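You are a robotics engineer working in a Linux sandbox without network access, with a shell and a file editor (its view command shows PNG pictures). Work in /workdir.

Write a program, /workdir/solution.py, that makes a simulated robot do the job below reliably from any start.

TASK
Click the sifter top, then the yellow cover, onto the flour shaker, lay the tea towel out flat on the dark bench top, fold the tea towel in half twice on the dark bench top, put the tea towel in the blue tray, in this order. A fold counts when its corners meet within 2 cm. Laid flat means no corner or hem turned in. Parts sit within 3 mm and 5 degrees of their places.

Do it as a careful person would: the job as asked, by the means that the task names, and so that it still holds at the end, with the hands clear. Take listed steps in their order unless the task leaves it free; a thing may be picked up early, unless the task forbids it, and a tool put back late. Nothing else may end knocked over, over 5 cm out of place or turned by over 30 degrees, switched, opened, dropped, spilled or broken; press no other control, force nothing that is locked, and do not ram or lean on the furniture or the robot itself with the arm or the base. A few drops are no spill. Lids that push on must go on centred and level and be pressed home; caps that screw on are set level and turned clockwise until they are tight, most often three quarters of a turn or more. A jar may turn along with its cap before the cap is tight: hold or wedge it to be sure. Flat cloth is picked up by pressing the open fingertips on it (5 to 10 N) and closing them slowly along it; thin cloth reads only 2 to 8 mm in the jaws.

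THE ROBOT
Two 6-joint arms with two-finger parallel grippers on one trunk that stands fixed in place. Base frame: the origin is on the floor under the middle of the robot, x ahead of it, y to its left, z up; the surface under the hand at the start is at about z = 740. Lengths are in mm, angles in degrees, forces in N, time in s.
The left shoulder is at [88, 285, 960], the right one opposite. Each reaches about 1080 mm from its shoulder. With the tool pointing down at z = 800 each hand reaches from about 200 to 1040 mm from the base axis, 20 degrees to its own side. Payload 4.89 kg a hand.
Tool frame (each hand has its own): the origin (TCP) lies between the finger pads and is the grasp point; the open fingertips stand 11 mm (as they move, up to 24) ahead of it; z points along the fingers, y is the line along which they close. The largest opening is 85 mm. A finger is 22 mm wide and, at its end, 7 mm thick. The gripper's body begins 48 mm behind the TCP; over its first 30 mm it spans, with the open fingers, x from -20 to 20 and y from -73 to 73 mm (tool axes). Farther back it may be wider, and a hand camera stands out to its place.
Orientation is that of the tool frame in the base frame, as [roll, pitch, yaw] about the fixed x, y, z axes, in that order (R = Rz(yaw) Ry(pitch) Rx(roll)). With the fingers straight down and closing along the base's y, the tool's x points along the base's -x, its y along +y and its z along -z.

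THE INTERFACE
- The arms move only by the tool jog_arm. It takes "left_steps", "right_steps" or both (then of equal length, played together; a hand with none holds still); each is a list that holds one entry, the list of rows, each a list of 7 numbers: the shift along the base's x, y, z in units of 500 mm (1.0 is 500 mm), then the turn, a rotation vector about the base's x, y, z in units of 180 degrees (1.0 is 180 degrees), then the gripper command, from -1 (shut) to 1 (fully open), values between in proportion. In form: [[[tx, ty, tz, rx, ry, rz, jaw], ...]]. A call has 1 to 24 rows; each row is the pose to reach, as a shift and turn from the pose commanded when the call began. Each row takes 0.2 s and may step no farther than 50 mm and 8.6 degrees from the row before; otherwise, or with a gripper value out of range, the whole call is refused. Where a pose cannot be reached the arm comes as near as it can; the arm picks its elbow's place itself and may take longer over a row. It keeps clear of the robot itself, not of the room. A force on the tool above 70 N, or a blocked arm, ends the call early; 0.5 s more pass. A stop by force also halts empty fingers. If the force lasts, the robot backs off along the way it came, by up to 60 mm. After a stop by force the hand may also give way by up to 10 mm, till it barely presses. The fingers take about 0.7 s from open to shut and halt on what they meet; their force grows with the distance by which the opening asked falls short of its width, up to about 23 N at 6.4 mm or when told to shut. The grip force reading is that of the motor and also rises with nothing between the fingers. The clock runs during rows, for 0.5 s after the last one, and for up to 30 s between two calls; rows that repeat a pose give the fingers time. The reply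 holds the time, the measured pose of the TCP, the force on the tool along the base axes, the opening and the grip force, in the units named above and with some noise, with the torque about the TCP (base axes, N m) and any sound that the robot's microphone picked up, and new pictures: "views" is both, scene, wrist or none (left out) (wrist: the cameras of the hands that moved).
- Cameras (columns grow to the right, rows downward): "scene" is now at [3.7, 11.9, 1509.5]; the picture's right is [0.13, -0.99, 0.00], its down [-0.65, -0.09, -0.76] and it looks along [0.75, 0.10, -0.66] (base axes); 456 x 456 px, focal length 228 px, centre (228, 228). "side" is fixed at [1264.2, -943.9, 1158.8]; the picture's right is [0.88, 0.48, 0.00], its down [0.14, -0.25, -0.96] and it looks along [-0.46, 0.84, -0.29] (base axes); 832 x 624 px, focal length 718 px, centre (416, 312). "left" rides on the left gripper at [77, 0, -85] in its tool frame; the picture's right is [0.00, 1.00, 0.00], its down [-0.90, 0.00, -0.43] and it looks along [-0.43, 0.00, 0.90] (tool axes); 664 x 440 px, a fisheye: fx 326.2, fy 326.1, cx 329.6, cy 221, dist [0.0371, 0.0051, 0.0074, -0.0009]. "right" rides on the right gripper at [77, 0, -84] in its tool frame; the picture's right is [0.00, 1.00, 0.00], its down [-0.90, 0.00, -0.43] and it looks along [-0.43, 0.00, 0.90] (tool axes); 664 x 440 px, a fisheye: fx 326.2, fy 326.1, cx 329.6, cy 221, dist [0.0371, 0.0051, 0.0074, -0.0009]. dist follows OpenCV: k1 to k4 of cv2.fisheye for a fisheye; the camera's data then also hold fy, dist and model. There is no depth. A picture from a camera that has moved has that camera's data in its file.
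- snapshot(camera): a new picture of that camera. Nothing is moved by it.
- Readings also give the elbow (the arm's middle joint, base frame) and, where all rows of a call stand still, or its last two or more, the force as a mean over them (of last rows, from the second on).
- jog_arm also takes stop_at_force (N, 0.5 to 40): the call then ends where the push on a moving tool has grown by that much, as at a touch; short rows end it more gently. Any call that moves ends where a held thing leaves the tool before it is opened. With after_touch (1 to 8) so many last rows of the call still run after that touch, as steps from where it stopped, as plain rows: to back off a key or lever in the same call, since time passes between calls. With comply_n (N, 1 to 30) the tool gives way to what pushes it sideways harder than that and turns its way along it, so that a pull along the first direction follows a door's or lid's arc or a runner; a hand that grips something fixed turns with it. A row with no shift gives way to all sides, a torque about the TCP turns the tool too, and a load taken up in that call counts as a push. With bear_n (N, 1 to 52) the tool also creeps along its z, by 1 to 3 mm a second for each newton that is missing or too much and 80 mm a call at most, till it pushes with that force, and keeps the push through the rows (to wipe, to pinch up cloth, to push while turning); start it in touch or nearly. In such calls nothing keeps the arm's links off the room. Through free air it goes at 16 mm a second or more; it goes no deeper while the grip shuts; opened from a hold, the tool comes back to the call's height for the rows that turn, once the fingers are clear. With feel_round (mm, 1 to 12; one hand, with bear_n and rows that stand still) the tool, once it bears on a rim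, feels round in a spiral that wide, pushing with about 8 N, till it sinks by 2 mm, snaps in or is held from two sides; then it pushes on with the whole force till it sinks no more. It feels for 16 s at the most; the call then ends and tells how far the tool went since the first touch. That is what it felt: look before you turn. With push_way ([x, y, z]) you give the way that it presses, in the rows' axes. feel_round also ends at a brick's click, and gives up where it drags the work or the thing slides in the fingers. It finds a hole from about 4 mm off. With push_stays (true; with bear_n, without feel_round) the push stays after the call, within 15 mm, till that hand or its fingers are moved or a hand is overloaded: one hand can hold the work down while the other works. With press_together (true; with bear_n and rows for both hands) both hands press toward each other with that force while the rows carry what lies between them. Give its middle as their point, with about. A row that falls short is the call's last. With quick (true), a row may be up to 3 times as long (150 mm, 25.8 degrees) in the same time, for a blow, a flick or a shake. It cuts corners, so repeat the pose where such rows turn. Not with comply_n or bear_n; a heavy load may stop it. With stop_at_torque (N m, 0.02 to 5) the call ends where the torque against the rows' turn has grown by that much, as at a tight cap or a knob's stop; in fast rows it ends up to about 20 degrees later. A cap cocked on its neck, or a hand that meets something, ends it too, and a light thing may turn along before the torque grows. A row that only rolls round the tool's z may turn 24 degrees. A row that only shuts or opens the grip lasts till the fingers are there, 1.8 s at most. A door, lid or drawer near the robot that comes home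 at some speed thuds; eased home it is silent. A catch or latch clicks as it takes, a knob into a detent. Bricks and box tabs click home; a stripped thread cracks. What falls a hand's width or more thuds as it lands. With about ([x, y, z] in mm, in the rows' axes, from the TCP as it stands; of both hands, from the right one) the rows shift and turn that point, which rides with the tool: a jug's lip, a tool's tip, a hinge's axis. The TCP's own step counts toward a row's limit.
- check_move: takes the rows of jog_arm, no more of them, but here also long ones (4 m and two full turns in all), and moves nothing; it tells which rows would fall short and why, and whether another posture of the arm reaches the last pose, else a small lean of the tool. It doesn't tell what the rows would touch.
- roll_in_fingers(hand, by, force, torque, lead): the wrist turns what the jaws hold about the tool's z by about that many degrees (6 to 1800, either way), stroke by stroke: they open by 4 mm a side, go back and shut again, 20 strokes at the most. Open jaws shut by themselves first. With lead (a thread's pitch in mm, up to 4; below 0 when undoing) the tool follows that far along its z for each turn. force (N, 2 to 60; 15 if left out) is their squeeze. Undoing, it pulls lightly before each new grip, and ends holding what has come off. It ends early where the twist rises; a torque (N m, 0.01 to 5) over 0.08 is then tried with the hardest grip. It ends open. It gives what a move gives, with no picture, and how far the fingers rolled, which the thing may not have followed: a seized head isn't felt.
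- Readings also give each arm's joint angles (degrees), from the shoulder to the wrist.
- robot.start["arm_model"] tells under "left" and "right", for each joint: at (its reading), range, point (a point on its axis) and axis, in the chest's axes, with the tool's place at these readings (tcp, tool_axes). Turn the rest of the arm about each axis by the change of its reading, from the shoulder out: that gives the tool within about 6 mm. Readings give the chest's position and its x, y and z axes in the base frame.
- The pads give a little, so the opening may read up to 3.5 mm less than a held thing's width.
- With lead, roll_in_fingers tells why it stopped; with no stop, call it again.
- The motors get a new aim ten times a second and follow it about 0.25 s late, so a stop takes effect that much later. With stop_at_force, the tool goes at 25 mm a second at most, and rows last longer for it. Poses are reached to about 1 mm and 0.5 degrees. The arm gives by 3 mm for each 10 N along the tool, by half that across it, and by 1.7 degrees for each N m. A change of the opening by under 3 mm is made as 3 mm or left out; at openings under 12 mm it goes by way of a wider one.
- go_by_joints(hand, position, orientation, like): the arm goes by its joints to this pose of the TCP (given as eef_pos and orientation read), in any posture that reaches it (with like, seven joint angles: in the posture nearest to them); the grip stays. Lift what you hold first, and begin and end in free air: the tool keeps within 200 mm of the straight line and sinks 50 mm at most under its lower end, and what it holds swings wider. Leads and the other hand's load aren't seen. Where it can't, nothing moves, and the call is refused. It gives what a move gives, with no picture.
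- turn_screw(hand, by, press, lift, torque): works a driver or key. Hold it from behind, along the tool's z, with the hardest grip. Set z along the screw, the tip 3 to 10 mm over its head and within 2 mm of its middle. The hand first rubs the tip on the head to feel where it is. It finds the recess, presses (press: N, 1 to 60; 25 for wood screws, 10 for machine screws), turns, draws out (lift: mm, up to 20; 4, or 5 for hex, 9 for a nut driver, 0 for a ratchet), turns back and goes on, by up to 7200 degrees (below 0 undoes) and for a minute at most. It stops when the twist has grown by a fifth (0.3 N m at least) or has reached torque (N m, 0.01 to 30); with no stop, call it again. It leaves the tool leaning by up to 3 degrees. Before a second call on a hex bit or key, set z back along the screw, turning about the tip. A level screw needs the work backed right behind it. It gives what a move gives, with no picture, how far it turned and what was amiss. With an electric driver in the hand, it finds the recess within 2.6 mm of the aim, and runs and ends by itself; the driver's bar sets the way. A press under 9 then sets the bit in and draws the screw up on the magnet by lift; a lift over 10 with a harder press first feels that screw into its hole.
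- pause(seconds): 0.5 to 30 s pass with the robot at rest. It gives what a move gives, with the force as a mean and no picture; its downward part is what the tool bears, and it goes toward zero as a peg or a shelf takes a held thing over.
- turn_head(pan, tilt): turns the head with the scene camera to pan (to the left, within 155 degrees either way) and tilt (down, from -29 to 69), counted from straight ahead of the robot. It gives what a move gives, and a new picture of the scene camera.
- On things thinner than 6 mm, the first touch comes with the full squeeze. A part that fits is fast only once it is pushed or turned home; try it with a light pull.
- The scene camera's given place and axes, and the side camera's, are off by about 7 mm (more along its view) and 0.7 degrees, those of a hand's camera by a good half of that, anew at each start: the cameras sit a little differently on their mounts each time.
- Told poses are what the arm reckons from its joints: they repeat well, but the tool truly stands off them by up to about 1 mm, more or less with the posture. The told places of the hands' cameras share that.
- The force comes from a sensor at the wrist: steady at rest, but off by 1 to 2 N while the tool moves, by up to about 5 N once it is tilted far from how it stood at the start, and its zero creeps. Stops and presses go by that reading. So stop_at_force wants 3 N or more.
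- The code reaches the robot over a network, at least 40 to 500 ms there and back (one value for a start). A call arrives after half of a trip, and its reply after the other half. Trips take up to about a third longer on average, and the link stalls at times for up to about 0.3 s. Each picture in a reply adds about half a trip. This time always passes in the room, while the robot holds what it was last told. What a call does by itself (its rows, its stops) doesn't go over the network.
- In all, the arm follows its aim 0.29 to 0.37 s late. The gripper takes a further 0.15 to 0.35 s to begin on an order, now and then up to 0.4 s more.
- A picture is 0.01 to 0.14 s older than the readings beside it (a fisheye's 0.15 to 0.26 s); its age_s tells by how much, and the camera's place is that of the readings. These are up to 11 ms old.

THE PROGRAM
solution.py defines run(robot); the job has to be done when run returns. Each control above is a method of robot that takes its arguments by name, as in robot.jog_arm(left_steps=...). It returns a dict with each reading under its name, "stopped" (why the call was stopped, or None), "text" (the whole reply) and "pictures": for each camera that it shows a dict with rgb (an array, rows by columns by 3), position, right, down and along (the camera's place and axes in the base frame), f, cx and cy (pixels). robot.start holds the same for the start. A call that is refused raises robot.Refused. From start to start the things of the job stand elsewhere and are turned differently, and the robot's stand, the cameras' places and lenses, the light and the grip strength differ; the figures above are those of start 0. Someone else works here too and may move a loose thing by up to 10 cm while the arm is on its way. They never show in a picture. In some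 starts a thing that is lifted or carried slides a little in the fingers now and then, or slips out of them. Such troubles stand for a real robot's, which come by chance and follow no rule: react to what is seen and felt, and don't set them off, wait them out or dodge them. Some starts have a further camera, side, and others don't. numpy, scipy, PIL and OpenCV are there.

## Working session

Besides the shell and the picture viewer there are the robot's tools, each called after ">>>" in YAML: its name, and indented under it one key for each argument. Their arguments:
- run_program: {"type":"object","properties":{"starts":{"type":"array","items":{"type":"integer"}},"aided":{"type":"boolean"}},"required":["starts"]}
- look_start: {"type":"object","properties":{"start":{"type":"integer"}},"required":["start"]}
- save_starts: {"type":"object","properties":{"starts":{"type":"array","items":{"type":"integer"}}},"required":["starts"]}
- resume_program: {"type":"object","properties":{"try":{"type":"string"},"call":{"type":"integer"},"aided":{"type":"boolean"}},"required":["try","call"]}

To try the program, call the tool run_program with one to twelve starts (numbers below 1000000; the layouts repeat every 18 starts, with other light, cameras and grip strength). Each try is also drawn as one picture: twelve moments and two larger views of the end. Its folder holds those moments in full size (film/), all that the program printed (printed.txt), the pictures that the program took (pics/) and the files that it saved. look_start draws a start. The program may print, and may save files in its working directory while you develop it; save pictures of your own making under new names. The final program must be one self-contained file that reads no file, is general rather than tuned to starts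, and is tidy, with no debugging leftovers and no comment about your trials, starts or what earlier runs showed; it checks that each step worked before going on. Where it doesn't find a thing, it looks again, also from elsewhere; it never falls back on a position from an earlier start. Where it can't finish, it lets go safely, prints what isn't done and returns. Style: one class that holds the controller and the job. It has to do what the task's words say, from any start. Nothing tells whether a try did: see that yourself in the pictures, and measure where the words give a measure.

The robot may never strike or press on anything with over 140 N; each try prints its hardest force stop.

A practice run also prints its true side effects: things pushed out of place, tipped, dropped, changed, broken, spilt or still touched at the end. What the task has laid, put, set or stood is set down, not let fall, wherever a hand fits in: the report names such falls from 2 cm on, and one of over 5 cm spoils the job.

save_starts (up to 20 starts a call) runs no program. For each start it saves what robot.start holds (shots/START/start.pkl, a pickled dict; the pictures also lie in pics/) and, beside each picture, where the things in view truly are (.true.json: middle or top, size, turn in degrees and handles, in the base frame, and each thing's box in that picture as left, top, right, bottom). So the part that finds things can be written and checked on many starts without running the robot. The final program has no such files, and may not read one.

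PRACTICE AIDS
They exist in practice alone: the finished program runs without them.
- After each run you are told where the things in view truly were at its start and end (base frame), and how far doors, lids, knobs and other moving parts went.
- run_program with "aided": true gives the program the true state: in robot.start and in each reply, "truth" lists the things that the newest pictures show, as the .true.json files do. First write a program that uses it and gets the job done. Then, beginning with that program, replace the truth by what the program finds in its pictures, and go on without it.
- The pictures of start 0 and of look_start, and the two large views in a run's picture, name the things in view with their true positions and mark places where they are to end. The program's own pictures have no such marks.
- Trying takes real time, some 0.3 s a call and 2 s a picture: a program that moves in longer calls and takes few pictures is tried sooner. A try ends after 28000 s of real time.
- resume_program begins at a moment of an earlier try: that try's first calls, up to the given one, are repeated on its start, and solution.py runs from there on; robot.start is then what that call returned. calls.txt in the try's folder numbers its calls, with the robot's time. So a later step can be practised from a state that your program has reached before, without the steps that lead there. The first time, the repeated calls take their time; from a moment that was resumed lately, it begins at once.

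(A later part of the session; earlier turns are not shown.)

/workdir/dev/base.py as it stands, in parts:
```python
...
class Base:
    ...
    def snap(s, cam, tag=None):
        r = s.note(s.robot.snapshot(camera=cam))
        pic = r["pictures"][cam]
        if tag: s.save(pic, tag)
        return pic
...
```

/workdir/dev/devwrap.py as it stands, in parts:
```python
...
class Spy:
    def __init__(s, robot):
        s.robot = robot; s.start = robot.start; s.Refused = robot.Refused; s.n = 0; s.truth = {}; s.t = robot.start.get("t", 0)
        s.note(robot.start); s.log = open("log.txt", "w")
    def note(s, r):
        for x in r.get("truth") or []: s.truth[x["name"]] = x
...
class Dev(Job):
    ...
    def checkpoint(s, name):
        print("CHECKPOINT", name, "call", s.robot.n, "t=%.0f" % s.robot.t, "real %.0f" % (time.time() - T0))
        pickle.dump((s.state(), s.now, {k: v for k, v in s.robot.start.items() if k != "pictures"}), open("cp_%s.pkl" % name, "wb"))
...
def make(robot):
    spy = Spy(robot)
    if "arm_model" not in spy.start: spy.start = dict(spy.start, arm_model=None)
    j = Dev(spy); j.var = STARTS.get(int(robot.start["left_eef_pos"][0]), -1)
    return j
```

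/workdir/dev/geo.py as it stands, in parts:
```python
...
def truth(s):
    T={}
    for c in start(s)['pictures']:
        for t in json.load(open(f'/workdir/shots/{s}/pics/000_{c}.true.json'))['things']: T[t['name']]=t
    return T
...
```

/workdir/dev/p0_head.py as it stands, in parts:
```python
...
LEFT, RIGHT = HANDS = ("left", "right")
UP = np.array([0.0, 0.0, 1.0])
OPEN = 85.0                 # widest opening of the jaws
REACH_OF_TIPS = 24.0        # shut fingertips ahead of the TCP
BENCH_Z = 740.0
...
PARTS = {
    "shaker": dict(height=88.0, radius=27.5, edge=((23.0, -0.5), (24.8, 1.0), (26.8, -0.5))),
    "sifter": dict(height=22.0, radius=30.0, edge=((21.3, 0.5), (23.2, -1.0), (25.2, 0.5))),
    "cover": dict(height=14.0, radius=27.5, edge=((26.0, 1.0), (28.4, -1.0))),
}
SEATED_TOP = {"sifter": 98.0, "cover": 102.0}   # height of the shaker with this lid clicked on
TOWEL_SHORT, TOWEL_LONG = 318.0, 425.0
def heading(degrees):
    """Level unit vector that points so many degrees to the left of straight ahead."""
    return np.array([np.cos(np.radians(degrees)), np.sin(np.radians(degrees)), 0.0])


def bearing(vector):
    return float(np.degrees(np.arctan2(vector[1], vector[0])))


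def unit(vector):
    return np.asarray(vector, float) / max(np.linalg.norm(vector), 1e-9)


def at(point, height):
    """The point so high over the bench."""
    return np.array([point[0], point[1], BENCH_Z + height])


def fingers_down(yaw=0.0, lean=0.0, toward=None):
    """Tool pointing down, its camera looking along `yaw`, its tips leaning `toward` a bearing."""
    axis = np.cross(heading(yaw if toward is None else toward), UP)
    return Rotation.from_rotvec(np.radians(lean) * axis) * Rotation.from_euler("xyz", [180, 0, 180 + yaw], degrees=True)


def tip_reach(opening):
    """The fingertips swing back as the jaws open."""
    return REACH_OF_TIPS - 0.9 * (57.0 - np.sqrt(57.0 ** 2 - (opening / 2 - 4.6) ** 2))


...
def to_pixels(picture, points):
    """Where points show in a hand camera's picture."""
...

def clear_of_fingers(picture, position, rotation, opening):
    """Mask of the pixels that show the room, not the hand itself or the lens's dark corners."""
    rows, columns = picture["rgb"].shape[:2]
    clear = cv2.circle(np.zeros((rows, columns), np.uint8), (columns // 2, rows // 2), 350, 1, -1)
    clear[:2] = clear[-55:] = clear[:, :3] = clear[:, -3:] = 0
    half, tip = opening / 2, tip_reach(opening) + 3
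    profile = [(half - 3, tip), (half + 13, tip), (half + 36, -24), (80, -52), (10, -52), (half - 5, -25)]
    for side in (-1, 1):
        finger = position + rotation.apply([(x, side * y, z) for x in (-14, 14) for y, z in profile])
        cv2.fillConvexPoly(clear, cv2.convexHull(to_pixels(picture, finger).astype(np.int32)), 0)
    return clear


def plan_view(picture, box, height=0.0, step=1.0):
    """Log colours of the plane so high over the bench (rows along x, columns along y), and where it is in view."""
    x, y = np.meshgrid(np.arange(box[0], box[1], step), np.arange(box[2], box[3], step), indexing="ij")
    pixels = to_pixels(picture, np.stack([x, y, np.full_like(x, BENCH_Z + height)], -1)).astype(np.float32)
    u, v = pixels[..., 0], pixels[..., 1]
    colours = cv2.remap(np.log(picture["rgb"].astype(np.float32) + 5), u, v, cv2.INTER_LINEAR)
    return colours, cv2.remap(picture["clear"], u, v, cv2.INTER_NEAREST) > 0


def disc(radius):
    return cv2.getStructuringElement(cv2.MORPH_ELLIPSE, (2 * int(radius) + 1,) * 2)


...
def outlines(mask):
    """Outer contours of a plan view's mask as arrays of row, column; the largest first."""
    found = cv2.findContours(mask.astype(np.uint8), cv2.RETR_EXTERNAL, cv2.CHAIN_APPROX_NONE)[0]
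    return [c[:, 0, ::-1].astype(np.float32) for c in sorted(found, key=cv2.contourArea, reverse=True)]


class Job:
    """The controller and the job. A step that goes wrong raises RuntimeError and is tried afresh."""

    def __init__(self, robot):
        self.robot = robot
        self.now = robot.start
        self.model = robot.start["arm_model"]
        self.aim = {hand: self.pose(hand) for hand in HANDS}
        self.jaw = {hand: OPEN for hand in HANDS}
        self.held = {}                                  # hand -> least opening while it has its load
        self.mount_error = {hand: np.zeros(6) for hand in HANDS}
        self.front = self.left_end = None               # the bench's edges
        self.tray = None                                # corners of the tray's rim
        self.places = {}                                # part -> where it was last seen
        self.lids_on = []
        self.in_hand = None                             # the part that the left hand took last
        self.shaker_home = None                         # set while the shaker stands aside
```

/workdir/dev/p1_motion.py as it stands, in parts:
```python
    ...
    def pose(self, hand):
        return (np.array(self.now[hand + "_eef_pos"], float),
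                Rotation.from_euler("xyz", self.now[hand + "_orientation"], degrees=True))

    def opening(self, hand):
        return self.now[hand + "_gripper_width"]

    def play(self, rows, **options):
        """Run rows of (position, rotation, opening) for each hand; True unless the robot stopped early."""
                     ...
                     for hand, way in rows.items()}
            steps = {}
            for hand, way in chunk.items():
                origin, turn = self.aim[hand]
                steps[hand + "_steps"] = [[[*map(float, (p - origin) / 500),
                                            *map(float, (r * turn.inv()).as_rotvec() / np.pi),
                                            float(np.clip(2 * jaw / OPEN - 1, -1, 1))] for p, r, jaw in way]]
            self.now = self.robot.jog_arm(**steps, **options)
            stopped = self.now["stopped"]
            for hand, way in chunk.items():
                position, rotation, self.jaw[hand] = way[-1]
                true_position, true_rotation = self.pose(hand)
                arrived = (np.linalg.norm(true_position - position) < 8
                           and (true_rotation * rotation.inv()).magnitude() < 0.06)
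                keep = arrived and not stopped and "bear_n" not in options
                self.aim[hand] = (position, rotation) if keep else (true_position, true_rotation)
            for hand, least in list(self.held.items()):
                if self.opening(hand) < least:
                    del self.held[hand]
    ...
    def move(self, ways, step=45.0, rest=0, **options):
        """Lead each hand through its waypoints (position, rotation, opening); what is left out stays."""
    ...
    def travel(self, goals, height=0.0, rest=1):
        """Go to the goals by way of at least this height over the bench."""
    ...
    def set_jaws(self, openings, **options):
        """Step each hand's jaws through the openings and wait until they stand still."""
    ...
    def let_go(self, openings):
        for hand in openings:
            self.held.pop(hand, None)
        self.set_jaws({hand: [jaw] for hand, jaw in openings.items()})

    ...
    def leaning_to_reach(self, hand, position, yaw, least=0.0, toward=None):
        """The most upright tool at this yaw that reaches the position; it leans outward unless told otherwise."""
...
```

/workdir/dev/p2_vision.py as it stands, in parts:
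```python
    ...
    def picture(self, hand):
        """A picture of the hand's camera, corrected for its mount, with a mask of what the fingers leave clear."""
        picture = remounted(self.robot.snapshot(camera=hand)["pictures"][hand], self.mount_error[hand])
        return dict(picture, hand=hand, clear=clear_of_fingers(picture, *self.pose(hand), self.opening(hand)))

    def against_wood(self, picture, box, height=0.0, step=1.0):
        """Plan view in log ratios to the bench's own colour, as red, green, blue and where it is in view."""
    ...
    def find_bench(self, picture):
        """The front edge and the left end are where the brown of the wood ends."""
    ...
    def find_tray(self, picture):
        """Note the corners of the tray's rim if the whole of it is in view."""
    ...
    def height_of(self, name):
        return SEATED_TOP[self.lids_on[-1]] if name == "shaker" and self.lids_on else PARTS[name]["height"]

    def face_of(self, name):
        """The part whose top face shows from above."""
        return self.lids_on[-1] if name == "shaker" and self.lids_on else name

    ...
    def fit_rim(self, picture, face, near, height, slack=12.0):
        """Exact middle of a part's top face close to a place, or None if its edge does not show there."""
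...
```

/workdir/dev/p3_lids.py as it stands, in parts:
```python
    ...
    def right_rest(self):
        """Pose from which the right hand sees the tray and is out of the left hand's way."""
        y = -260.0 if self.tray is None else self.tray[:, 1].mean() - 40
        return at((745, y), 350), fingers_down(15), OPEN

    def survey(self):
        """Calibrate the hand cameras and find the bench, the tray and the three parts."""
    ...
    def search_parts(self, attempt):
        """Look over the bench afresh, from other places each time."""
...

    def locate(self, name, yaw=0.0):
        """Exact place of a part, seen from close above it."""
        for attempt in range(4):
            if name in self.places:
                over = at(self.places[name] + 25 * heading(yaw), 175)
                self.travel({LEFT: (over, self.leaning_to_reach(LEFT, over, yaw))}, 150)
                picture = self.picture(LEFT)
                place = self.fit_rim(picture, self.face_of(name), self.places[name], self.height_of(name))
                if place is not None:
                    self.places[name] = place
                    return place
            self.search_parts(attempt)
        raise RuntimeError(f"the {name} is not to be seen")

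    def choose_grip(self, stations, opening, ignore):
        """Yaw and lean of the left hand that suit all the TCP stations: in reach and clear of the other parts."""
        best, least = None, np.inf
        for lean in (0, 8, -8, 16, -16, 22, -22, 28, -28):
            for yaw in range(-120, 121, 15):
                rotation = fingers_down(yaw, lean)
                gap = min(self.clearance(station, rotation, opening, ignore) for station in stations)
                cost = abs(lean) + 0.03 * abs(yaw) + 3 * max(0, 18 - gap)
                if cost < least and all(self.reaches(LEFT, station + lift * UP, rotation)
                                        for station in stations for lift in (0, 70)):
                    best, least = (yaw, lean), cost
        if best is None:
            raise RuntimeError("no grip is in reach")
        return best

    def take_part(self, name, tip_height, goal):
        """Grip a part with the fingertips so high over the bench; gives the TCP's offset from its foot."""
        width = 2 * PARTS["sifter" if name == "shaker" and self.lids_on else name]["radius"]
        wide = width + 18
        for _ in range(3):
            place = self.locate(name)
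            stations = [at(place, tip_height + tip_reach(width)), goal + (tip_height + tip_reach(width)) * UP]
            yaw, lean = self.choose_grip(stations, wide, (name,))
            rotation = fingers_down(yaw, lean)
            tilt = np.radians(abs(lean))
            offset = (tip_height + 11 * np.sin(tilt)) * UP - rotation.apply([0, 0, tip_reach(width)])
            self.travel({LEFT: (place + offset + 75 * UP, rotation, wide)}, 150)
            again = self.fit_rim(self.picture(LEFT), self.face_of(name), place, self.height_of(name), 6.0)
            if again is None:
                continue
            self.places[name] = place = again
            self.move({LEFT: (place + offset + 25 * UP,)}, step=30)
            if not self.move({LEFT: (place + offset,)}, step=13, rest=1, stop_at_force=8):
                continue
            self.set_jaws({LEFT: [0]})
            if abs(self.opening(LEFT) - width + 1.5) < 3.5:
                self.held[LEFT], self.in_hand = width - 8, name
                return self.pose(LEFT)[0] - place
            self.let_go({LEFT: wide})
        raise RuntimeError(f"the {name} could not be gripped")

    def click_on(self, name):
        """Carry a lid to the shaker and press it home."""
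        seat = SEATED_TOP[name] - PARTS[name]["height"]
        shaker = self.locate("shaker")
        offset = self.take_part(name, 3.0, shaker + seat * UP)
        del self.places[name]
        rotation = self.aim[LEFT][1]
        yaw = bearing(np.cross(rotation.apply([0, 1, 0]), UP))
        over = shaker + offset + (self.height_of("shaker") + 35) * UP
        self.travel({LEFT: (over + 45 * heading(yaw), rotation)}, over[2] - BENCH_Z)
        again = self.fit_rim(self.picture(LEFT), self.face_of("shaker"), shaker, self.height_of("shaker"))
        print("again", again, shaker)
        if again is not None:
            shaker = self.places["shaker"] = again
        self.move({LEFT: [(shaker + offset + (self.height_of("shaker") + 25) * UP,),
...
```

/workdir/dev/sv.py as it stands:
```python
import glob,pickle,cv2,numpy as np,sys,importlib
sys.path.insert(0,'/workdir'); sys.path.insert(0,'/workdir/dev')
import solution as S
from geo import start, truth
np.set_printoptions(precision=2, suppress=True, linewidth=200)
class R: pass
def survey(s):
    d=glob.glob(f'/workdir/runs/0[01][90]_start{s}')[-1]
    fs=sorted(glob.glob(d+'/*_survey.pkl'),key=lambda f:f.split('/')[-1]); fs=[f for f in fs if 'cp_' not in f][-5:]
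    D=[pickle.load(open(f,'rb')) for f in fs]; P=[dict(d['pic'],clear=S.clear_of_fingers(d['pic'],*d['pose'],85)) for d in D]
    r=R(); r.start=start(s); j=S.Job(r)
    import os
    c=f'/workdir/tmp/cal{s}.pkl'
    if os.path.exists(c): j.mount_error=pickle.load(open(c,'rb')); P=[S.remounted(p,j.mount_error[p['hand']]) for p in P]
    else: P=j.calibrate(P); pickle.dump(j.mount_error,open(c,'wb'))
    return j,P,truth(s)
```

```bash
cd /workdir/dev && python3 - <<'EOF'
s=open('p0_head.py').read()
s=s.replace('SEATED_TOP = {"sifter": 98.0, "cover": 102.0} ','SEATED_TOP = {"sifter": 102.0, "cover": 108.0}')
a=s.index("def clear_of_fingers"); b=s.index("def plan_view")
s=s[:a]+'''def clear_of_fingers(picture, position, rotation, opening, loaded=False):
    """Mask of the pixels that show the room, not the hand, its load or the lens's dark corners."""
    rows, columns = picture["rgb"].shape[:2]
    clear = cv2.circle(np.zeros((rows, columns), np.uint8), (columns // 2, rows // 2), 350, 1, -1)
    clear[:2] = clear[-55:] = clear[:, :3] = clear[:, -3:] = 0
    half, tip = opening / 2, tip_reach(opening) + 3
    profile = [(half - 3, tip), (half + 13, tip), (half + 36, -24), (80, -52), (10, -52), (half - 5, -25)]
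    shapes = [[(x, side * y, z) for x in (-14, 14) for y, z in profile] for side in (-1, 1)]
    if loaded:
        shapes.append([(x, y, z) for x in (-33, 33) for y in (-half, half) for z in (tip + 6, -8)])
    for shape in shapes:
        pixels = to_pixels(picture, position + rotation.apply(shape))
        cv2.fillConvexPoly(clear, cv2.convexHull(pixels.astype(np.int32)), 0)
    return clear


'''+s[b:]
s=s.replace('''class Job:''','''def corner_of(outline, outward):
    """The outline's point farthest along a direction, and the unit directions of the two edges that leave it."""
    ring = np.roll(outline, -(outline @ outward[:2]).argmax(), axis=0)
    edges = []
    for way in (ring, ring[::-1]):
        distance = np.linalg.norm(way - ring[0], axis=1)
        first = (distance > 15).argmax()
        edges.append(unit(way[first:max(first + 1, (distance > 70).argmax())].mean(0) - ring[0]))
    return ring[0], edges


def quadrangle(outline):
    """Corners of the four straight sides that fit an outline, anticlockwise from near right, and its largest misfit."""
    box = cv2.boxPoints(cv2.minAreaRect(outline.astype(np.float32))).astype(float)
    middle = box.mean(0)
    box = box[np.argsort([bearing(corner - middle) for corner in box])]
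    normals, offsets = [], []
    for start, end in zip(box, np.roll(box, -1, axis=0)):
        along, inward = unit(end - start), middle - (start + end) / 2
        share = (outline - start) @ along / np.linalg.norm(end - start)
        side = outline[(np.abs(share - 0.5) < 0.4) & ((outline - start) @ inward < 0.6 * inward @ inward)]
        dx, dy, x, y = cv2.fitLine(side.astype(np.float32), cv2.DIST_HUBER, 0, 0.01, 0.01).ravel() \\
            if len(side) > 10 else (*along, *start)
        normals.append([-dy, dx])
        offsets.append(dx * y - dy * x)
    corners = np.array([np.linalg.lstsq([normals[i - 1], normals[i]], [offsets[i - 1], offsets[i]], rcond=None)[0]
                        for i in range(4)])
    border = np.linspace(corners, np.roll(corners, -1, axis=0), 30).reshape(-1, 2)
    return corners, np.linalg.norm(border[:, None] - outline, axis=2).min(1).max()


def side_lengths(corners):
    """Of the right, far, left and near side."""
    return np.linalg.norm(np.roll(corners, -1, axis=0) - corners, axis=1)


class Job:''')
s=s.replace("        self.lids_on = []\n","        self.lids_on = []\n        self.snaps = 0                                  # how many the microphone has picked up\n")
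open('p0_head.py','w').write(s)

s=open('p1_motion.py').read()
s=s.replace('''            stopped = self.now["stopped"]
''','''            stopped = self.now["stopped"]
            self.snaps += any(line.startswith("heard") and "snap" in line for line in self.now["text"].splitlines())
''')
open('p1_motion.py','w').write(s)

s=open('p2_vision.py').read()
s=s.replace('''        return dict(picture, hand=hand, clear=clear_of_fingers(picture, *self.pose(hand), self.opening(hand)))
''','''        clear = clear_of_fingers(picture, *self.pose(hand), self.opening(hand), hand in self.held)
        return dict(picture, hand=hand, clear=clear)
''')
s+='''    def find_towel(self, picture, height=1.0):
        """Outline of the bright patch on the bench that has the most red checks, or None."""
        step = 1.5
        box = (self.front + 2, self.front + 600, self.tray[:, 1].min() - 60, self.left_end - 8)
        red, green, blue, seen = self.against_wood(picture, box, height, step)
        cloth = seen & (np.maximum(red, 0.8 * blue) > 0.36) & (blue - red < 0.5)
        cloth = cv2.morphologyEx(cloth.astype(np.uint8), cv2.MORPH_CLOSE, disc(3))
        count, patches = cv2.connectedComponents(cv2.morphologyEx(cloth, cv2.MORPH_OPEN, disc(1)))
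        checks = np.bincount(patches[(red - green > 0.3) & (patches > 0)], minlength=count)
        if checks.max() < 30:
            return None
        return outlines(patches == checks.argmax())[0].astype(float) * step + [box[0], box[2]]

'''
open('p2_vision.py','w').write(s)

s=open('p3_lids.py').read()
s=s.replace("self.tray[:, 1].mean() - 40","self.tray[:, 1].mean() - 120")
a=s.index("    def locate"); b=s.index("    def choose_grip")
s=s[:a]+'''    def locate(self, name, yaw=0.0):
        """Exact place of a part, seen from close above it."""
        for attempt in range(4):
            if name in self.places:
                over = at(self.places[name] + 45 * heading(yaw), self.height_of(name) / 4 + 150)
                self.travel({LEFT: (over, self.leaning_to_reach(LEFT, over, yaw))}, 155)
                picture = self.picture(LEFT)
                place = self.fit_rim(picture, self.face_of(name), self.places[name], self.height_of(name), 15.0)
                if place is not None:
                    self.places[name] = place
                    return place
            self.search_parts(attempt)
        raise RuntimeError(f"the {name} is not to be seen")

'''+s[b:]
a=s.index("    def take_part")
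s=s[:a]+'''    def take_part(self, name, tip_height, goal):
        """Grip a part in a way that suits its goal too; gives the TCP's offset from its foot, and the hand's yaw."""
        width = 2 * PARTS["sifter" if name == "shaker" else name]["radius"]
        wide = width + 18
        for _ in range(4):
            place = self.locate(name)
            yaw, lean = self.choose_grip([foot + (tip_height + tip_reach(width)) * UP for foot in (place, goal)],
                                         wide, (name,))
            rotation = fingers_down(yaw, lean)
            offset = (tip_height + 11 * np.sin(np.radians(abs(lean)))) * UP - rotation.apply([0, 0, tip_reach(width)])
            self.travel({LEFT: (place + offset + 75 * UP, rotation, wide)}, 155)
            place = self.fit_rim(self.picture(LEFT), self.face_of(name), place, self.height_of(name), 6.0)
            if place is None:
                continue
            self.places[name] = place
            if not self.move({LEFT: [(place + offset + 45 * UP,), (place + offset,)]}, step=15, rest=1, stop_at_force=8):
                continue
            self.set_jaws({LEFT: [0]})
            if abs(self.opening(LEFT) - width + 1.5) < 3.5:
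                self.held[LEFT], self.in_hand = width - 8, name
                del self.places[name]
                return self.pose(LEFT)[0] - place, yaw
            self.let_go({LEFT: wide})
        raise RuntimeError(f"the {name} could not be gripped")

    def set_down(self, foot, offset):
        """Lower the part in the left hand until the bench bears it, and leave it there."""
        self.move({LEFT: (foot + offset - 12 * UP,)}, step=6, stop_at_force=4)
        self.places[self.in_hand] = foot
        self.let_go({LEFT: 78})
        self.move({LEFT: (self.aim[LEFT][0] + 50 * UP,)})

    def press(self, force, **options):
        self.move({LEFT: (None,)}, rest=2, bear_n=force, push_way=[0, 0, -1], **options)

    def seat_lid(self, name, offset, yaw):
        """Push the lid in the hand onto the shaker; True if it has snapped on or sits deep enough to let go."""
        rotation, seat, snaps = self.aim[LEFT][1], SEATED_TOP[name] - PARTS[name]["height"], self.snaps
        for _ in range(3):
            self.move({LEFT: (at(self.aim[LEFT][0], max(self.aim[LEFT][0][2] - BENCH_Z, 155)),)})
            foot = self.locate("shaker", yaw) + offset
            self.move({LEFT: (foot + (self.height_of("shaker") + 25) * UP, rotation)}, step=30, rest=1)
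            if self.move({LEFT: (foot + (seat - 6) * UP,)}, step=5, stop_at_force=5):
                continue
            self.press(17)
            if self.snaps == snaps and self.pose(LEFT)[0][2] > foot[2] + seat + 3:
                self.press(17, feel_round=6)
            return self.snaps > snaps or self.pose(LEFT)[0][2] < foot[2] + seat + 3
        return False

    def press_home(self, name, force):
        """Press on the middle of the lid with shut fingertips."""
        rotation = self.aim[LEFT][1]
        top = at(self.places["shaker"], SEATED_TOP[name] + 3) - rotation.apply([0, 0, REACH_OF_TIPS])
        self.move({LEFT: (top + 30 * UP,)})
        self.set_jaws({LEFT: [0]})
        self.move({LEFT: (top - 10 * UP,)}, step=5, stop_at_force=5)
        self.press(force)
        self.move({LEFT: (top + 35 * UP, rotation)})

    def click_on(self, name):
        """Carry a lid to the shaker and press it on until it is heard to snap."""
        if "shaker" not in self.places:
            self.locate("shaker")
        offset, yaw = self.take_part(name, 3.0, self.places["shaker"] + (SEATED_TOP[name] - PARTS[name]["height"]) * UP)
        source, rotation, snaps = self.pose(LEFT)[0] - offset, self.aim[LEFT][1], self.snaps
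        if not self.seat_lid(name, offset, yaw):
            self.travel({LEFT: (source + offset + 20 * UP, rotation)}, 155)
            self.set_down(source, offset)
            raise RuntimeError(f"the {name} did not go onto the shaker")
        self.let_go({LEFT: 78})
        for force in (30, 45):
            self.press_home(name, force)
            if self.snaps > snaps:
                self.lids_on.append(name)
                return
        raise RuntimeError(f"the {name} did not snap on")

    def shift_shaker(self, goal):
        """Move the capped shaker just clear of the bench, round the left of the towel, without turning it."""
        offset, _ = self.take_part("shaker", 76.0, goal)
        start = self.pose(LEFT)[0] - offset
        bend = at(min(start, goal, key=lambda foot: foot[1]), 0) + [0, min(120, abs(goal[1] - start[1])), 0]
        self.move({LEFT: [(foot + offset + 6 * UP,) for foot in (start, bend, goal)]}, step=30, rest=1)
        self.set_down(goal, offset)

    def clear_bench(self):
        """Stand the shaker aside if it is where the towel needs room."""
        place = self.locate("shaker")
        if place[0] < 830 or place[1] < self.towel_side() + 570:
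            if self.shaker_home is None:
                self.shaker_home = place
            self.shift_shaker(at((self.front + 350, self.left_end - 125), 0))

'''
open('p3_lids.py','w').write(s)
EOF
cat > p4_towel.py <<'EOF'
    # ---------------------------------------------------------------- the towel

    def towel_side(self):
        """Where the right side of the spread towel is to lie: clear of the tray and within both arms' reach."""
        return max(self.tray[:, 1].max() + 28, -70.0)

    def grip_yaw(self, hand, inward, liked):
        """The yaw nearest to a liked one at which the jaws close along this direction."""
        return liked + (bearing(inward) - liked) % 180 - 90

    def look_at_towel(self, y=None, height=1.0):
        """The towel's outline from above, through the left hand's camera."""
        y = self.towel_side() + TOWEL_LONG / 2 if y is None else y
        for dx, dy in ((0, 0), (60, 150), (-40, -120), (100, 0)):
            goal = at((self.front + 190 + dx, y + dy), 385)
            self.travel({LEFT: (goal, self.leaning_to_reach(LEFT, goal, 0), OPEN)}, 130)
            outline = self.find_towel(self.picture(LEFT), height)
            if outline is not None:
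                return outline
        raise RuntimeError("the towel is not to be seen")

    def pinch(self, spots, width=40.0):
        """Press each hand's open fingertips on the cloth at (spot, yaw) and close them slowly along it."""
        goals = {}
        for hand, (spot, yaw) in spots.items():
            outward = bearing(at(spot, 0) - self.model[hand]["point"][0])
            toward = yaw if np.cos(np.radians(yaw - outward)) > 0 else yaw + 180
            rotation = self.leaning_to_reach(hand, at(spot, tip_reach(width)), yaw, toward=toward)
            goals[hand] = (at(spot, 45) - rotation.apply([0, 0, tip_reach(width)]), rotation, width)
        self.travel(goals, 110, rest=0)
        self.move({hand: (position - 37 * UP,) for hand, (position, _, _) in goals.items()}, step=25, rest=1)
        self.play({hand: [(*self.aim[hand], width)] * 4 for hand in spots}, bear_n=7)
        self.set_jaws({hand: [*np.arange(width - 7, 12, -7), 0, 0] for hand in spots}, bear_n=7)
        self.move({hand: (self.aim[hand][0] + 20 * UP,) for hand in spots})
        if min(map(self.opening, spots)) < 0.7:
            raise RuntimeError("the pinch caught no cloth")
        self.held.update({hand: 0.6 for hand in spots})

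    def pinch_end(self, hand, outline, outward):
        """Pinch the end of the cloth that sticks out along a direction."""
        end, _ = corner_of(outline, outward)
        inward = unit(outline[np.linalg.norm(outline - end, axis=1) < 60].mean(0) - end)
        self.pinch({hand: (end + 22 * inward, self.grip_yaw(hand, inward, 0))})

    def drop_hem(self, hands, away):
        """Open the jaws, draw them off the cloth and rise."""
        self.let_go({hand: 30 for hand in hands})
        self.move({hand: [(self.aim[hand][0] + away + 15 * UP,), (self.aim[hand][0] + away + 90 * UP,)] for hand in hands})

    def trail(self):
        """Let the towel hang from the left hand and lay it out in a line; gives its outline and direction."""
        side = self.towel_side()
        top, end = at((self.front + 240, side + 10), 550), at((self.front + 90, side + 520), 36)
        rise = at(0.5 * (self.aim[LEFT][0] + top), 480)
        hanging = self.leaning_to_reach(LEFT, top, 0, least=30)
        self.move({LEFT: [(at(self.aim[LEFT][0], 200),), (rise, hanging), (top,)], RIGHT: self.right_rest()}, rest=3)
        self.move({LEFT: (end, fingers_down(15))}, step=35)
        view = at((self.front + 220, side + 60), 260)
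        self.move({RIGHT: (view, self.leaning_to_reach(RIGHT, view, 10))}, rest=1)
        outline = self.find_towel(self.picture(RIGHT), 5.0)
        if outline is None:
            raise RuntimeError("the trailed towel is not to be seen")
        return outline, unit((top - end)[:2])

    def take_opposite_corners(self):
        """The lowest point of a hanging towel is a corner, and under a corner hangs the opposite one."""
        outline = self.look_at_towel(height=10.0)
        middle = outline.mean(0)
        within = outline[np.linalg.norm(outline - self.model[LEFT]["point"][0][:2], axis=1) < 880]
        outward = unit(max(within, key=lambda point: np.linalg.norm(point - middle) + 0.3 * point[1]) - middle)
        for _ in range(4):
            self.pinch_end(LEFT, outline, outward)
            outline, outward = self.trail()
            length = np.linalg.norm(corner_of(outline, outward)[0] - self.aim[LEFT][0][:2])
            self.note("trail", length)
            if length > 455:
                self.pinch_end(RIGHT, outline, outward)
                return np.linalg.norm(self.aim[LEFT][0] - self.aim[RIGHT][0])
            self.move({RIGHT: self.right_rest()})
            self.drop_hem([LEFT], np.zeros(3))
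        raise RuntimeError("the towel does not hang free")

    def take_long_side(self, span):
        """Draping the diagonal over the bench bares the other two corners; the left hand changes to the nearer one."""
        sides = {RIGHT: self.towel_side() + 5, LEFT: self.towel_side() + 5 + span - 25}
        path = ((200, 250), (320, 310), (300, 270), (75, 60))
        ways = {hand: [(at((self.front + x, y), height), self.leaning_to_reach(hand, at((self.front + 330, y), 310), 0))
                       for x, height in path] for hand, y in sides.items()}
        self.move({hand: way[:2] for hand, way in ways.items()}, rest=2)
        self.move({hand: way[2:] for hand, way in ways.items()}, step=30)
        self.move({LEFT: (self.aim[LEFT][0] - 25 * UP,)})
        self.drop_hem([LEFT], np.zeros(3))
        outline = self.look_at_towel(sides[RIGHT] + 300)
        half = outline[outline[:, 1] > (sides[LEFT] + sides[RIGHT]) / 2]
        corner, edges = corner_of(outline, unit(max(half, key=lambda p: p @ heading(20)[:2]) - self.aim[RIGHT][0][:2] - [0, 230]))
        along, inward = sorted(edges, key=lambda edge: edge[1])
        self.note("bared", corner, bearing(along), bearing(inward))
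        if abs(along @ inward) > 0.55:
            raise RuntimeError("no second corner lies bare")
        inward = unit(inward - (inward @ along) * along)
        self.pinch({LEFT: (corner + 16 * along + 15 * inward, self.grip_yaw(LEFT, inward, -90))})

    def drape(self, sides, path, step=30):
        """Lead both hands, closing along x, through (x, height, lean) at their own y."""
        self.move({hand: [(at((x, y), height), fingers_down(-90, lean, 0)) for x, height, lean in path]
                   for hand, y in sides.items()}, step=step)

    def lay_out(self):
        """Hang the towel by its long side and lay it down toward the robot, the held hem over the bench's edge."""
        sides = {RIGHT: self.towel_side() + 20, LEFT: self.towel_side() + TOWEL_LONG - 20}
        self.move({hand: (self.aim[hand][0] + 90 * UP,) for hand in HANDS})
        x = self.front
        self.drape(sides, [(x + 275, 350, 35)], step=40)
        self.drape(sides, [(x + 325, 310, 40), (x + 255, 250, 40), (x + 65, 80, 45), (x - 45, 35, 45)])
        self.drop_hem(HANDS, np.array([-35.0, 0, 0]))
        self.move({RIGHT: self.right_rest()})

    def draw_back(self, corners):
        """Slide the towel by its far corners until all of it lies on the bench."""
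        ways = {}
        for hand, corner, side in ((RIGHT, corners[1], 1), (LEFT, corners[2], -1)):
            start = corner + [-24, side * 24]
            end = np.array([self.front + TOWEL_SHORT + 22 - 24, start[1] - side * 2])
            rotation = self.leaning_to_reach(hand, at(end, REACH_OF_TIPS), -90)
            ways[hand] = (at(start, 8) - rotation.apply([0, 0, REACH_OF_TIPS]), rotation, at(end, 0) - at(start, 0))
        self.travel({hand: (position + 30 * UP, rotation, 0) for hand, (position, rotation, _) in ways.items()}, 110, rest=0)
        self.move({hand: (way[0],) for hand, way in ways.items()}, rest=1)
        self.move({hand: (None,) for hand in HANDS}, rest=3, bear_n=6)
        self.move({hand: (self.aim[hand][0] + way[2] - 1.8 * UP,) for hand, way in ways.items()}, step=12)
        self.move({hand: (self.aim[hand][0] + 60 * UP,) for hand in HANDS})
        self.move({RIGHT: self.right_rest()})

    def spread(self):
        self.take_long_side(self.take_opposite_corners())
        self.lay_out()
        corners, misfit = quadrangle(self.look_at_towel())
        self.note("laid", corners, misfit)
        self.draw_back(corners)
        corners, misfit = quadrangle(self.look_at_towel())
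        self.note("flat", corners, side_lengths(corners), misfit)
        return corners

    def fold_once(self, corners):
        """Lift the towel by both ends of its long middle line and lay it down doubled."""
        ends = {RIGHT: corners[:2].mean(0), LEFT: corners[2:].mean(0)}
        along = unit(ends[LEFT] - ends[RIGHT])
        spots = {RIGHT: ends[RIGHT] + 18 * along, LEFT: ends[LEFT] - 18 * along}
        self.pinch({hand: (spot, bearing(-along)) for hand, spot in spots.items()})
        half = np.linalg.norm(spots[LEFT] - spots[RIGHT]) / 2
        sides = {RIGHT: corners[:, 1].mean() - half, LEFT: corners[:, 1].mean() + half}
        x, start = self.front, corners[:, 0].mean()
        self.drape(sides, [(start, 110, 0), (start + 20, 185, 0), (x + 245, 185, 20)], step=25)
        self.drape(sides, [(x + 235, 155, 25), (x + 185, 120, 35), (x + 115, 55, 40), (x + 65, 30, 42)], step=20)
        self.drop_hem(HANDS, np.array([-35.0, 0, 0]))
        self.move({RIGHT: self.right_rest()})
        corners, misfit = quadrangle(self.look_at_towel(height=3.0))
        self.note("fold 1", corners, side_lengths(corners), misfit)
        return corners

    def fold_again(self, corners):
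        """Lift the strip by its middle and lay it down doubled, the fold toward the tray."""
        middle, along = corners.mean(0), unit(corners[2:].mean(0) - corners[:2].mean(0))
        self.pinch({RIGHT: (middle, self.grip_yaw(RIGHT, along, 0))})
        x, y = self.front + 130, self.towel_side()
        self.move({RIGHT: [(at(middle, 150),), (at((x, middle[1] + 20), 240), fingers_down(0, 10, 90)),
                           (at((x, y + 310), 240), fingers_down(0, 20, 90))]}, step=25, rest=1)
        self.move({RIGHT: [(at((x, y + dy), height), fingers_down(0, lean, 90))
                           for dy, height, lean in ((300, 208, 25), (250, 170, 35), (130, 57, 40), (80, 32, 42))]}, step=20)
        self.drop_hem([RIGHT], np.array([0, -35.0, 0]))
        self.move({RIGHT: self.right_rest()})
        corners, misfit = quadrangle(self.look_at_towel(height=6.0))
        self.note("fold 2", corners, side_lengths(corners), misfit)
        return corners

    def put_in_tray(self, corners):
        """Carry the folded towel by its fold and lay it along the tray."""
        spine, inward = corners[:2].mean(0), unit(corners[2:].mean(0) - corners[:2].mean(0))
        self.pinch({RIGHT: (spine + 20 * inward, self.grip_yaw(RIGHT, inward, 0))})
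        self.move({RIGHT: [(at(spine + 130 * inward, 170),), (at(spine + 150 * inward, 275),)]}, step=25)
        x, y = self.tray.mean(0)
        self.move({RIGHT: (at((x + 125, y), 275), fingers_down(-90, 15, 0))}, step=25, rest=3)
        self.move({RIGHT: [(at((x + dx, y), height), fingers_down(-90, lean, 0))
                           for dx, height, lean in ((115, 205, 20), (65, 165, 25), (-45, 62, 30), (-90, 36, 30))]}, step=20)
        self.drop_hem([RIGHT], np.array([-12.0, 0, 10]))
        self.move({RIGHT: self.right_rest()}, rest=1)
        corners, misfit = quadrangle(self.find_towel(self.picture(RIGHT), 10.0))
        self.note("tray", corners, side_lengths(corners), misfit)

EOF
cat >> devwrap.py <<'EOF'
def _note(s, tag, *vals):
    t = s.robot.truth.get("tea towel")
    txt = ""
    if t:
        c = np.array(t["own_corners"])
        txt = "| T %s open %.2f top %d" % (c.astype(int).tolist(), t["lies_open"], t["top_z"] - 740)
        if tag in ("flat", "laid"): txt += " sides %s" % np.linalg.norm(c - np.roll(c, -1, 0), axis=1).astype(int)
        if tag.startswith(("fold", "tray")): txt += " gaps %s" % sorted(int(np.linalg.norm(a - b)) for a, b in itertools.combinations(c, 2))[:2 if tag == "fold 1" else 6]
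    print("%s #%d t%.0f" % (tag, s.robot.n, s.robot.t), *[np.round(v).astype(int).tolist() if not isinstance(v, str) else v for v in vals], txt, file=s.robot.notes, flush=True)
Dev.note = _note
EOF
sed -i 's/s.log = open("log.txt", "w")/s.log = open("log.txt", "w"); s.notes = open("notes.txt", "w")/' devwrap.py
sed -i 's/print("CHECKPOINT", name, "call", s.robot.n, "t=%.0f" % s.robot.t, "real %.0f" % (time.time() - T0))/print("CHECKPOINT", name, "call", s.robot.n, "t=%.0f" % s.robot.t, "real %.0f" % (time.time() - T0), file=s.robot.notes, flush=True)/' devwrap.py
cat > r2.py <<'EOF'
def run(robot):
    j = make(robot)
    try:
        j.survey()
        for n in ("sifter", "cover"):
            for _ in range(3):
                try: j.click_on(n); break
                except RuntimeError as e: j.note(str(e))
        j.clear_bench()
        j.checkpoint("lids")
        c = j.spread(); j.checkpoint("flat")
        c = j.fold_once(c); j.checkpoint("f1")
        c = j.fold_again(c); j.checkpoint("f2")
        j.put_in_tray(c)
        j.checkpoint("end")
    except Exception:
        print(traceback.format_exc()[-400:], file=j.robot.notes, flush=True)
EOF
./mk.sh p0_head.py p1_motion.py p2_vision.py p3_lids.py p4_towel.py devwrap.py r2.py
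python3 - <<'EOF'
from sv import *
ims=[]
for s in range(18):
    j,P,T=survey(s)
    j.find_bench(P[0]); j.find_tray(P[3])
    o=j.find_towel(P[4],10); im=P[4]['rgb'][:,:,::-1].copy()
    uv=S.to_pixels(P[4],np.c_[o,np.full(len(o),750)]); cv2.polylines(im,[uv.astype(np.int32)],True,(0,255,0),1)
    c=uv.mean(0).astype(int); ims.append(im[c[1]-90:c[1]+90,c[0]-120:c[0]+120])
    S.quadrangle(o)
cv2.imwrite('../tmp/a.png',np.vstack([np.hstack(ims[i:i+6]) for i in (0,6,12)]))
EOF
```

```text
ok
```

View /workdir/tmp/a.png

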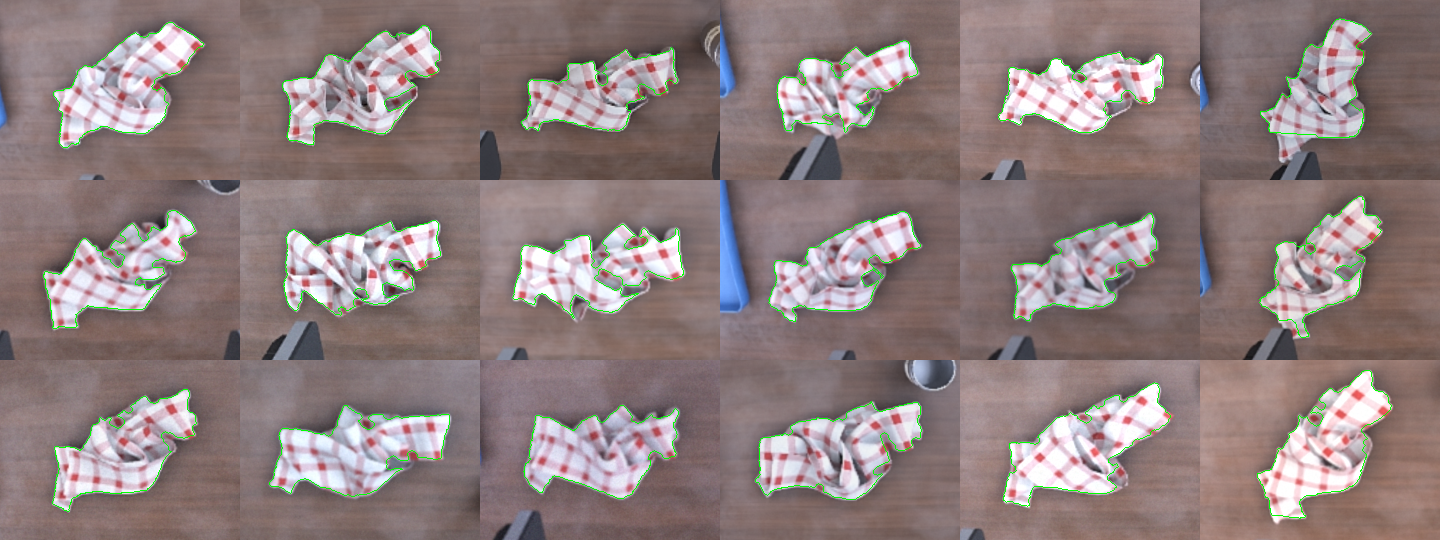

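>>> run_program:
  starts: [0,4,8,13,15,17]
  aided: true

```text
start 0: the program ran to its end; ended at 149 s after 85 calls; force stops 0; side effects: none; picture: runs/012_start0/film.png
truly, at the start (base frame, mm): flour shaker middle [653.0, 537.0, 784.0], turned -114.0 degrees; sifter top middle [682.0, 343.0, 751.0], turned 150.0 degrees; shaker cover middle [765.0, 599.0, 747.0], turned 11.0 degrees; tea towel middle [860.0, 106.0, 760.0], its own corners [[804.0, 229.0, 741.0], [800.0, 120.0, 741.0], [970.0, 1.0, 741.0], [823.0, 46.0, 773.0]], 20% lying open; dark bench top top [885.0, 100.0, 740.0], turned -90.0 degrees; linen tray top [780.0, -245.0, 744.0], turned -90.0 degrees; blue tray middle [780.0, -245.0, 755.0], turned -90.0 degrees
truly, at the end (base frame, mm): flour shaker middle [925.0, 571.0, 784.0], turned -114.0 degrees; sifter top middle [926.0, 571.0, 832.0], turned 147.0 degrees; shaker cover middle [926.0, 571.0, 842.0], turned 11.0 degrees; tea towel middle [761.0, 234.0, 749.0], its own corners [[694.0, 433.0, 742.0], [732.0, 179.0, 743.0], [781.0, 57.0, 747.0], [771.0, 91.0, 752.0]], 38% lying open; dark bench top top [885.0, 100.0, 740.0], turned -90.0 degrees; linen tray top [780.0, -245.0, 744.0], turned -90.0 degrees; blue tray middle [780.0, -245.0, 755.0], turned -90.0 degrees

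start 4: the program ran to its end; ended at 139 s after 67 calls; force stops 0; side effects: none; picture: runs/012_start4/film.png
truly, at the start (base frame, mm): flour shaker middle [917.0, 555.0, 784.0], turned 132.0 degrees; sifter top middle [867.0, 379.0, 751.0], turned 164.0 degrees; shaker cover middle [649.0, 433.0, 747.0], turned -78.0 degrees; tea towel middle [885.0, 186.0, 762.0], its own corners [[887.0, 308.0, 741.0], [835.0, 232.0, 741.0], [954.0, 75.0, 741.0], [844.0, 107.0, 768.0]], 17% lying open; dark bench top top [885.0, 150.0, 740.0], turned -90.0 degrees; linen tray top [780.0, -195.0, 744.0], turned -90.0 degrees; blue tray middle [780.0, -195.0, 755.0], turned -90.0 degrees
truly, at the end (base frame, mm): flour shaker middle [919.0, 556.0, 784.0], turned 133.0 degrees; sifter top middle [918.0, 557.0, 832.0], turned 166.0 degrees; shaker cover middle [918.0, 557.0, 842.0], turned -79.0 degrees; tea towel middle [820.0, 19.0, 768.0], its own corners [[796.0, -44.0, 741.0], [843.0, -39.0, 741.0], [755.0, 7.0, 763.0], [772.0, -11.0, 748.0]], 13% lying open; dark bench top top [885.0, 150.0, 740.0], turned -90.0 degrees; linen tray top [780.0, -195.0, 744.0], turned -90.0 degrees; blue tray middle [780.0, -195.0, 755.0], turned -90.0 degrees

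start 8: the program ran to its end; ended at 150 s after 79 calls; force stops 0; side effects: tea towel is still touched; picture: runs/012_start8/film.png
truly, at the start (base frame, mm): flour shaker middle [740.0, 505.0, 784.0], turned -53.0 degrees; sifter top middle [847.0, 653.0, 751.0], turned -52.0 degrees; shaker cover middle [726.0, 636.0, 747.0], turned -70.0 degrees; tea towel middle [880.0, 198.0, 762.0], its own corners [[869.0, 319.0, 741.0], [824.0, 225.0, 741.0], [948.0, 86.0, 741.0], [873.0, 159.0, 779.0]], 19% lying open; dark bench top top [885.0, 200.0, 740.0], turned -90.0 degrees; linen tray top [780.0, -145.0, 744.0], turned -90.0 degrees; blue tray middle [780.0, -145.0, 755.0], turned -90.0 degrees
truly, at the end (base frame, mm): flour shaker middle [927.0, 674.0, 784.0], turned -53.0 degrees; sifter top middle [927.0, 674.0, 831.0], turned -53.0 degrees; shaker cover middle [927.0, 674.0, 841.0], turned -70.0 degrees; tea towel middle [731.0, 224.0, 745.0], its own corners [[635.0, 460.0, 741.0], [861.0, 267.0, 745.0], [647.0, -3.0, 761.0], [895.0, 162.0, 742.0]], 55% lying open; dark bench top top [885.0, 200.0, 740.0], turned -90.0 degrees; linen tray top [780.0, -145.0, 744.0], turned -90.0 degrees; blue tray middle [780.0, -145.0, 755.0], turned -90.0 degrees

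start 13: the program ran to its end; ended at 152 s after 75 calls; force stops 0; side effects: none; picture: runs/012_start13/film.png
truly, at the start (base frame, mm): flour shaker middle [899.0, 462.0, 784.0], turned 29.0 degrees; sifter top middle [710.0, 516.0, 751.0], turned -3.0 degrees; shaker cover middle [823.0, 612.0, 747.0], turned -24.0 degrees; tea towel middle [829.0, 247.0, 761.0], its own corners [[829.0, 364.0, 741.0], [812.0, 261.0, 741.0], [906.0, 131.0, 741.0], [835.0, 216.0, 780.0]], 18% lying open; dark bench top top [885.0, 150.0, 740.0], turned -90.0 degrees; linen tray top [780.0, -195.0, 744.0], turned -90.0 degrees; blue tray middle [780.0, -195.0, 755.0], turned -90.0 degrees
truly, at the end (base frame, mm): flour shaker middle [926.0, 623.0, 784.0], turned 28.0 degrees; sifter top middle [926.0, 623.0, 831.0], turned -3.0 degrees; shaker cover middle [926.0, 623.0, 841.0], turned -23.0 degrees; tea towel middle [734.0, 278.0, 751.0], its own corners [[691.0, 497.0, 747.0], [815.0, 335.0, 741.0], [818.0, 73.0, 741.0], [858.0, 154.0, 741.0]], 37% lying open; dark bench top top [885.0, 150.0, 740.0], turned -90.0 degrees; linen tray top [780.0, -195.0, 744.0], turned -90.0 degrees; blue tray middle [780.0, -195.0, 755.0], turned -90.0 degrees

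start 15: the program ran to its end; ended at 227 s after 99 calls; force stops 0; side effects: none; picture: runs/012_start15/film.png
truly, at the start (base frame, mm): flour shaker middle [708.0, 327.0, 784.0], turned -50.0 degrees; sifter top middle [735.0, 459.0, 751.0], turned 171.0 degrees; shaker cover middle [735.0, 608.0, 747.0], turned -6.0 degrees; tea towel middle [830.0, 204.0, 761.0], its own corners [[818.0, 326.0, 741.0], [769.0, 244.0, 741.0], [903.0, 84.0, 754.0], [823.0, 116.0, 776.0]], 19% lying open; dark bench top top [885.0, 200.0, 740.0], turned -90.0 degrees; linen tray top [780.0, -145.0, 744.0], turned -90.0 degrees; blue tray middle [780.0, -145.0, 755.0], turned -90.0 degrees
truly, at the end (base frame, mm): flour shaker middle [922.0, 666.0, 784.0], turned -49.0 degrees; sifter top middle [922.0, 666.0, 831.0], turned 149.0 degrees; shaker cover middle [922.0, 666.0, 841.0], turned -18.0 degrees; tea towel middle [679.0, 313.0, 747.0], its own corners [[690.0, 548.0, 747.0], [723.0, 346.0, 741.0], [745.0, 109.0, 741.0], [784.0, 172.0, 741.0]], 43% lying open; dark bench top top [885.0, 200.0, 740.0], turned -90.0 degrees; linen tray top [780.0, -145.0, 744.0], turned -90.0 degrees; blue tray middle [780.0, -145.0, 755.0], turned -90.0 degrees

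start 17: the program ran to its end; ended at 171 s after 87 calls; force stops 0; side effects: none; picture: runs/012_start17/film.png
truly, at the start (base frame, mm): flour shaker middle [752.0, 362.0, 784.0], turned -174.0 degrees; sifter top middle [653.0, 409.0, 751.0], turned 110.0 degrees; shaker cover middle [672.0, 506.0, 747.0], turned -134.0 degrees; tea towel middle [859.0, 151.0, 762.0], its own corners [[792.0, 249.0, 741.0], [802.0, 155.0, 741.0], [988.0, 105.0, 741.0], [855.0, 83.0, 762.0]], 18% lying open; dark bench top top [885.0, 100.0, 740.0], turned -90.0 degrees; linen tray top [780.0, -245.0, 744.0], turned -90.0 degrees; blue tray middle [780.0, -245.0, 755.0], turned -90.0 degrees
truly, at the end (base frame, mm): flour shaker middle [924.0, 573.0, 784.0], turned -174.0 degrees; sifter top middle [924.0, 573.0, 831.0], turned 110.0 degrees; shaker cover middle [924.0, 573.0, 841.0], turned -133.0 degrees; tea towel middle [743.0, 247.0, 745.0], its own corners [[885.0, 52.0, 742.0], [845.0, 125.0, 743.0], [640.0, 401.0, 755.0], [673.0, 200.0, 749.0]], 44% lying open; dark bench top top [885.0, 100.0, 740.0], turned -90.0 degrees; linen tray top [780.0, -245.0, 744.0], turned -90.0 degrees; blue tray middle [780.0, -245.0, 755.0], turned -90.0 degrees
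```

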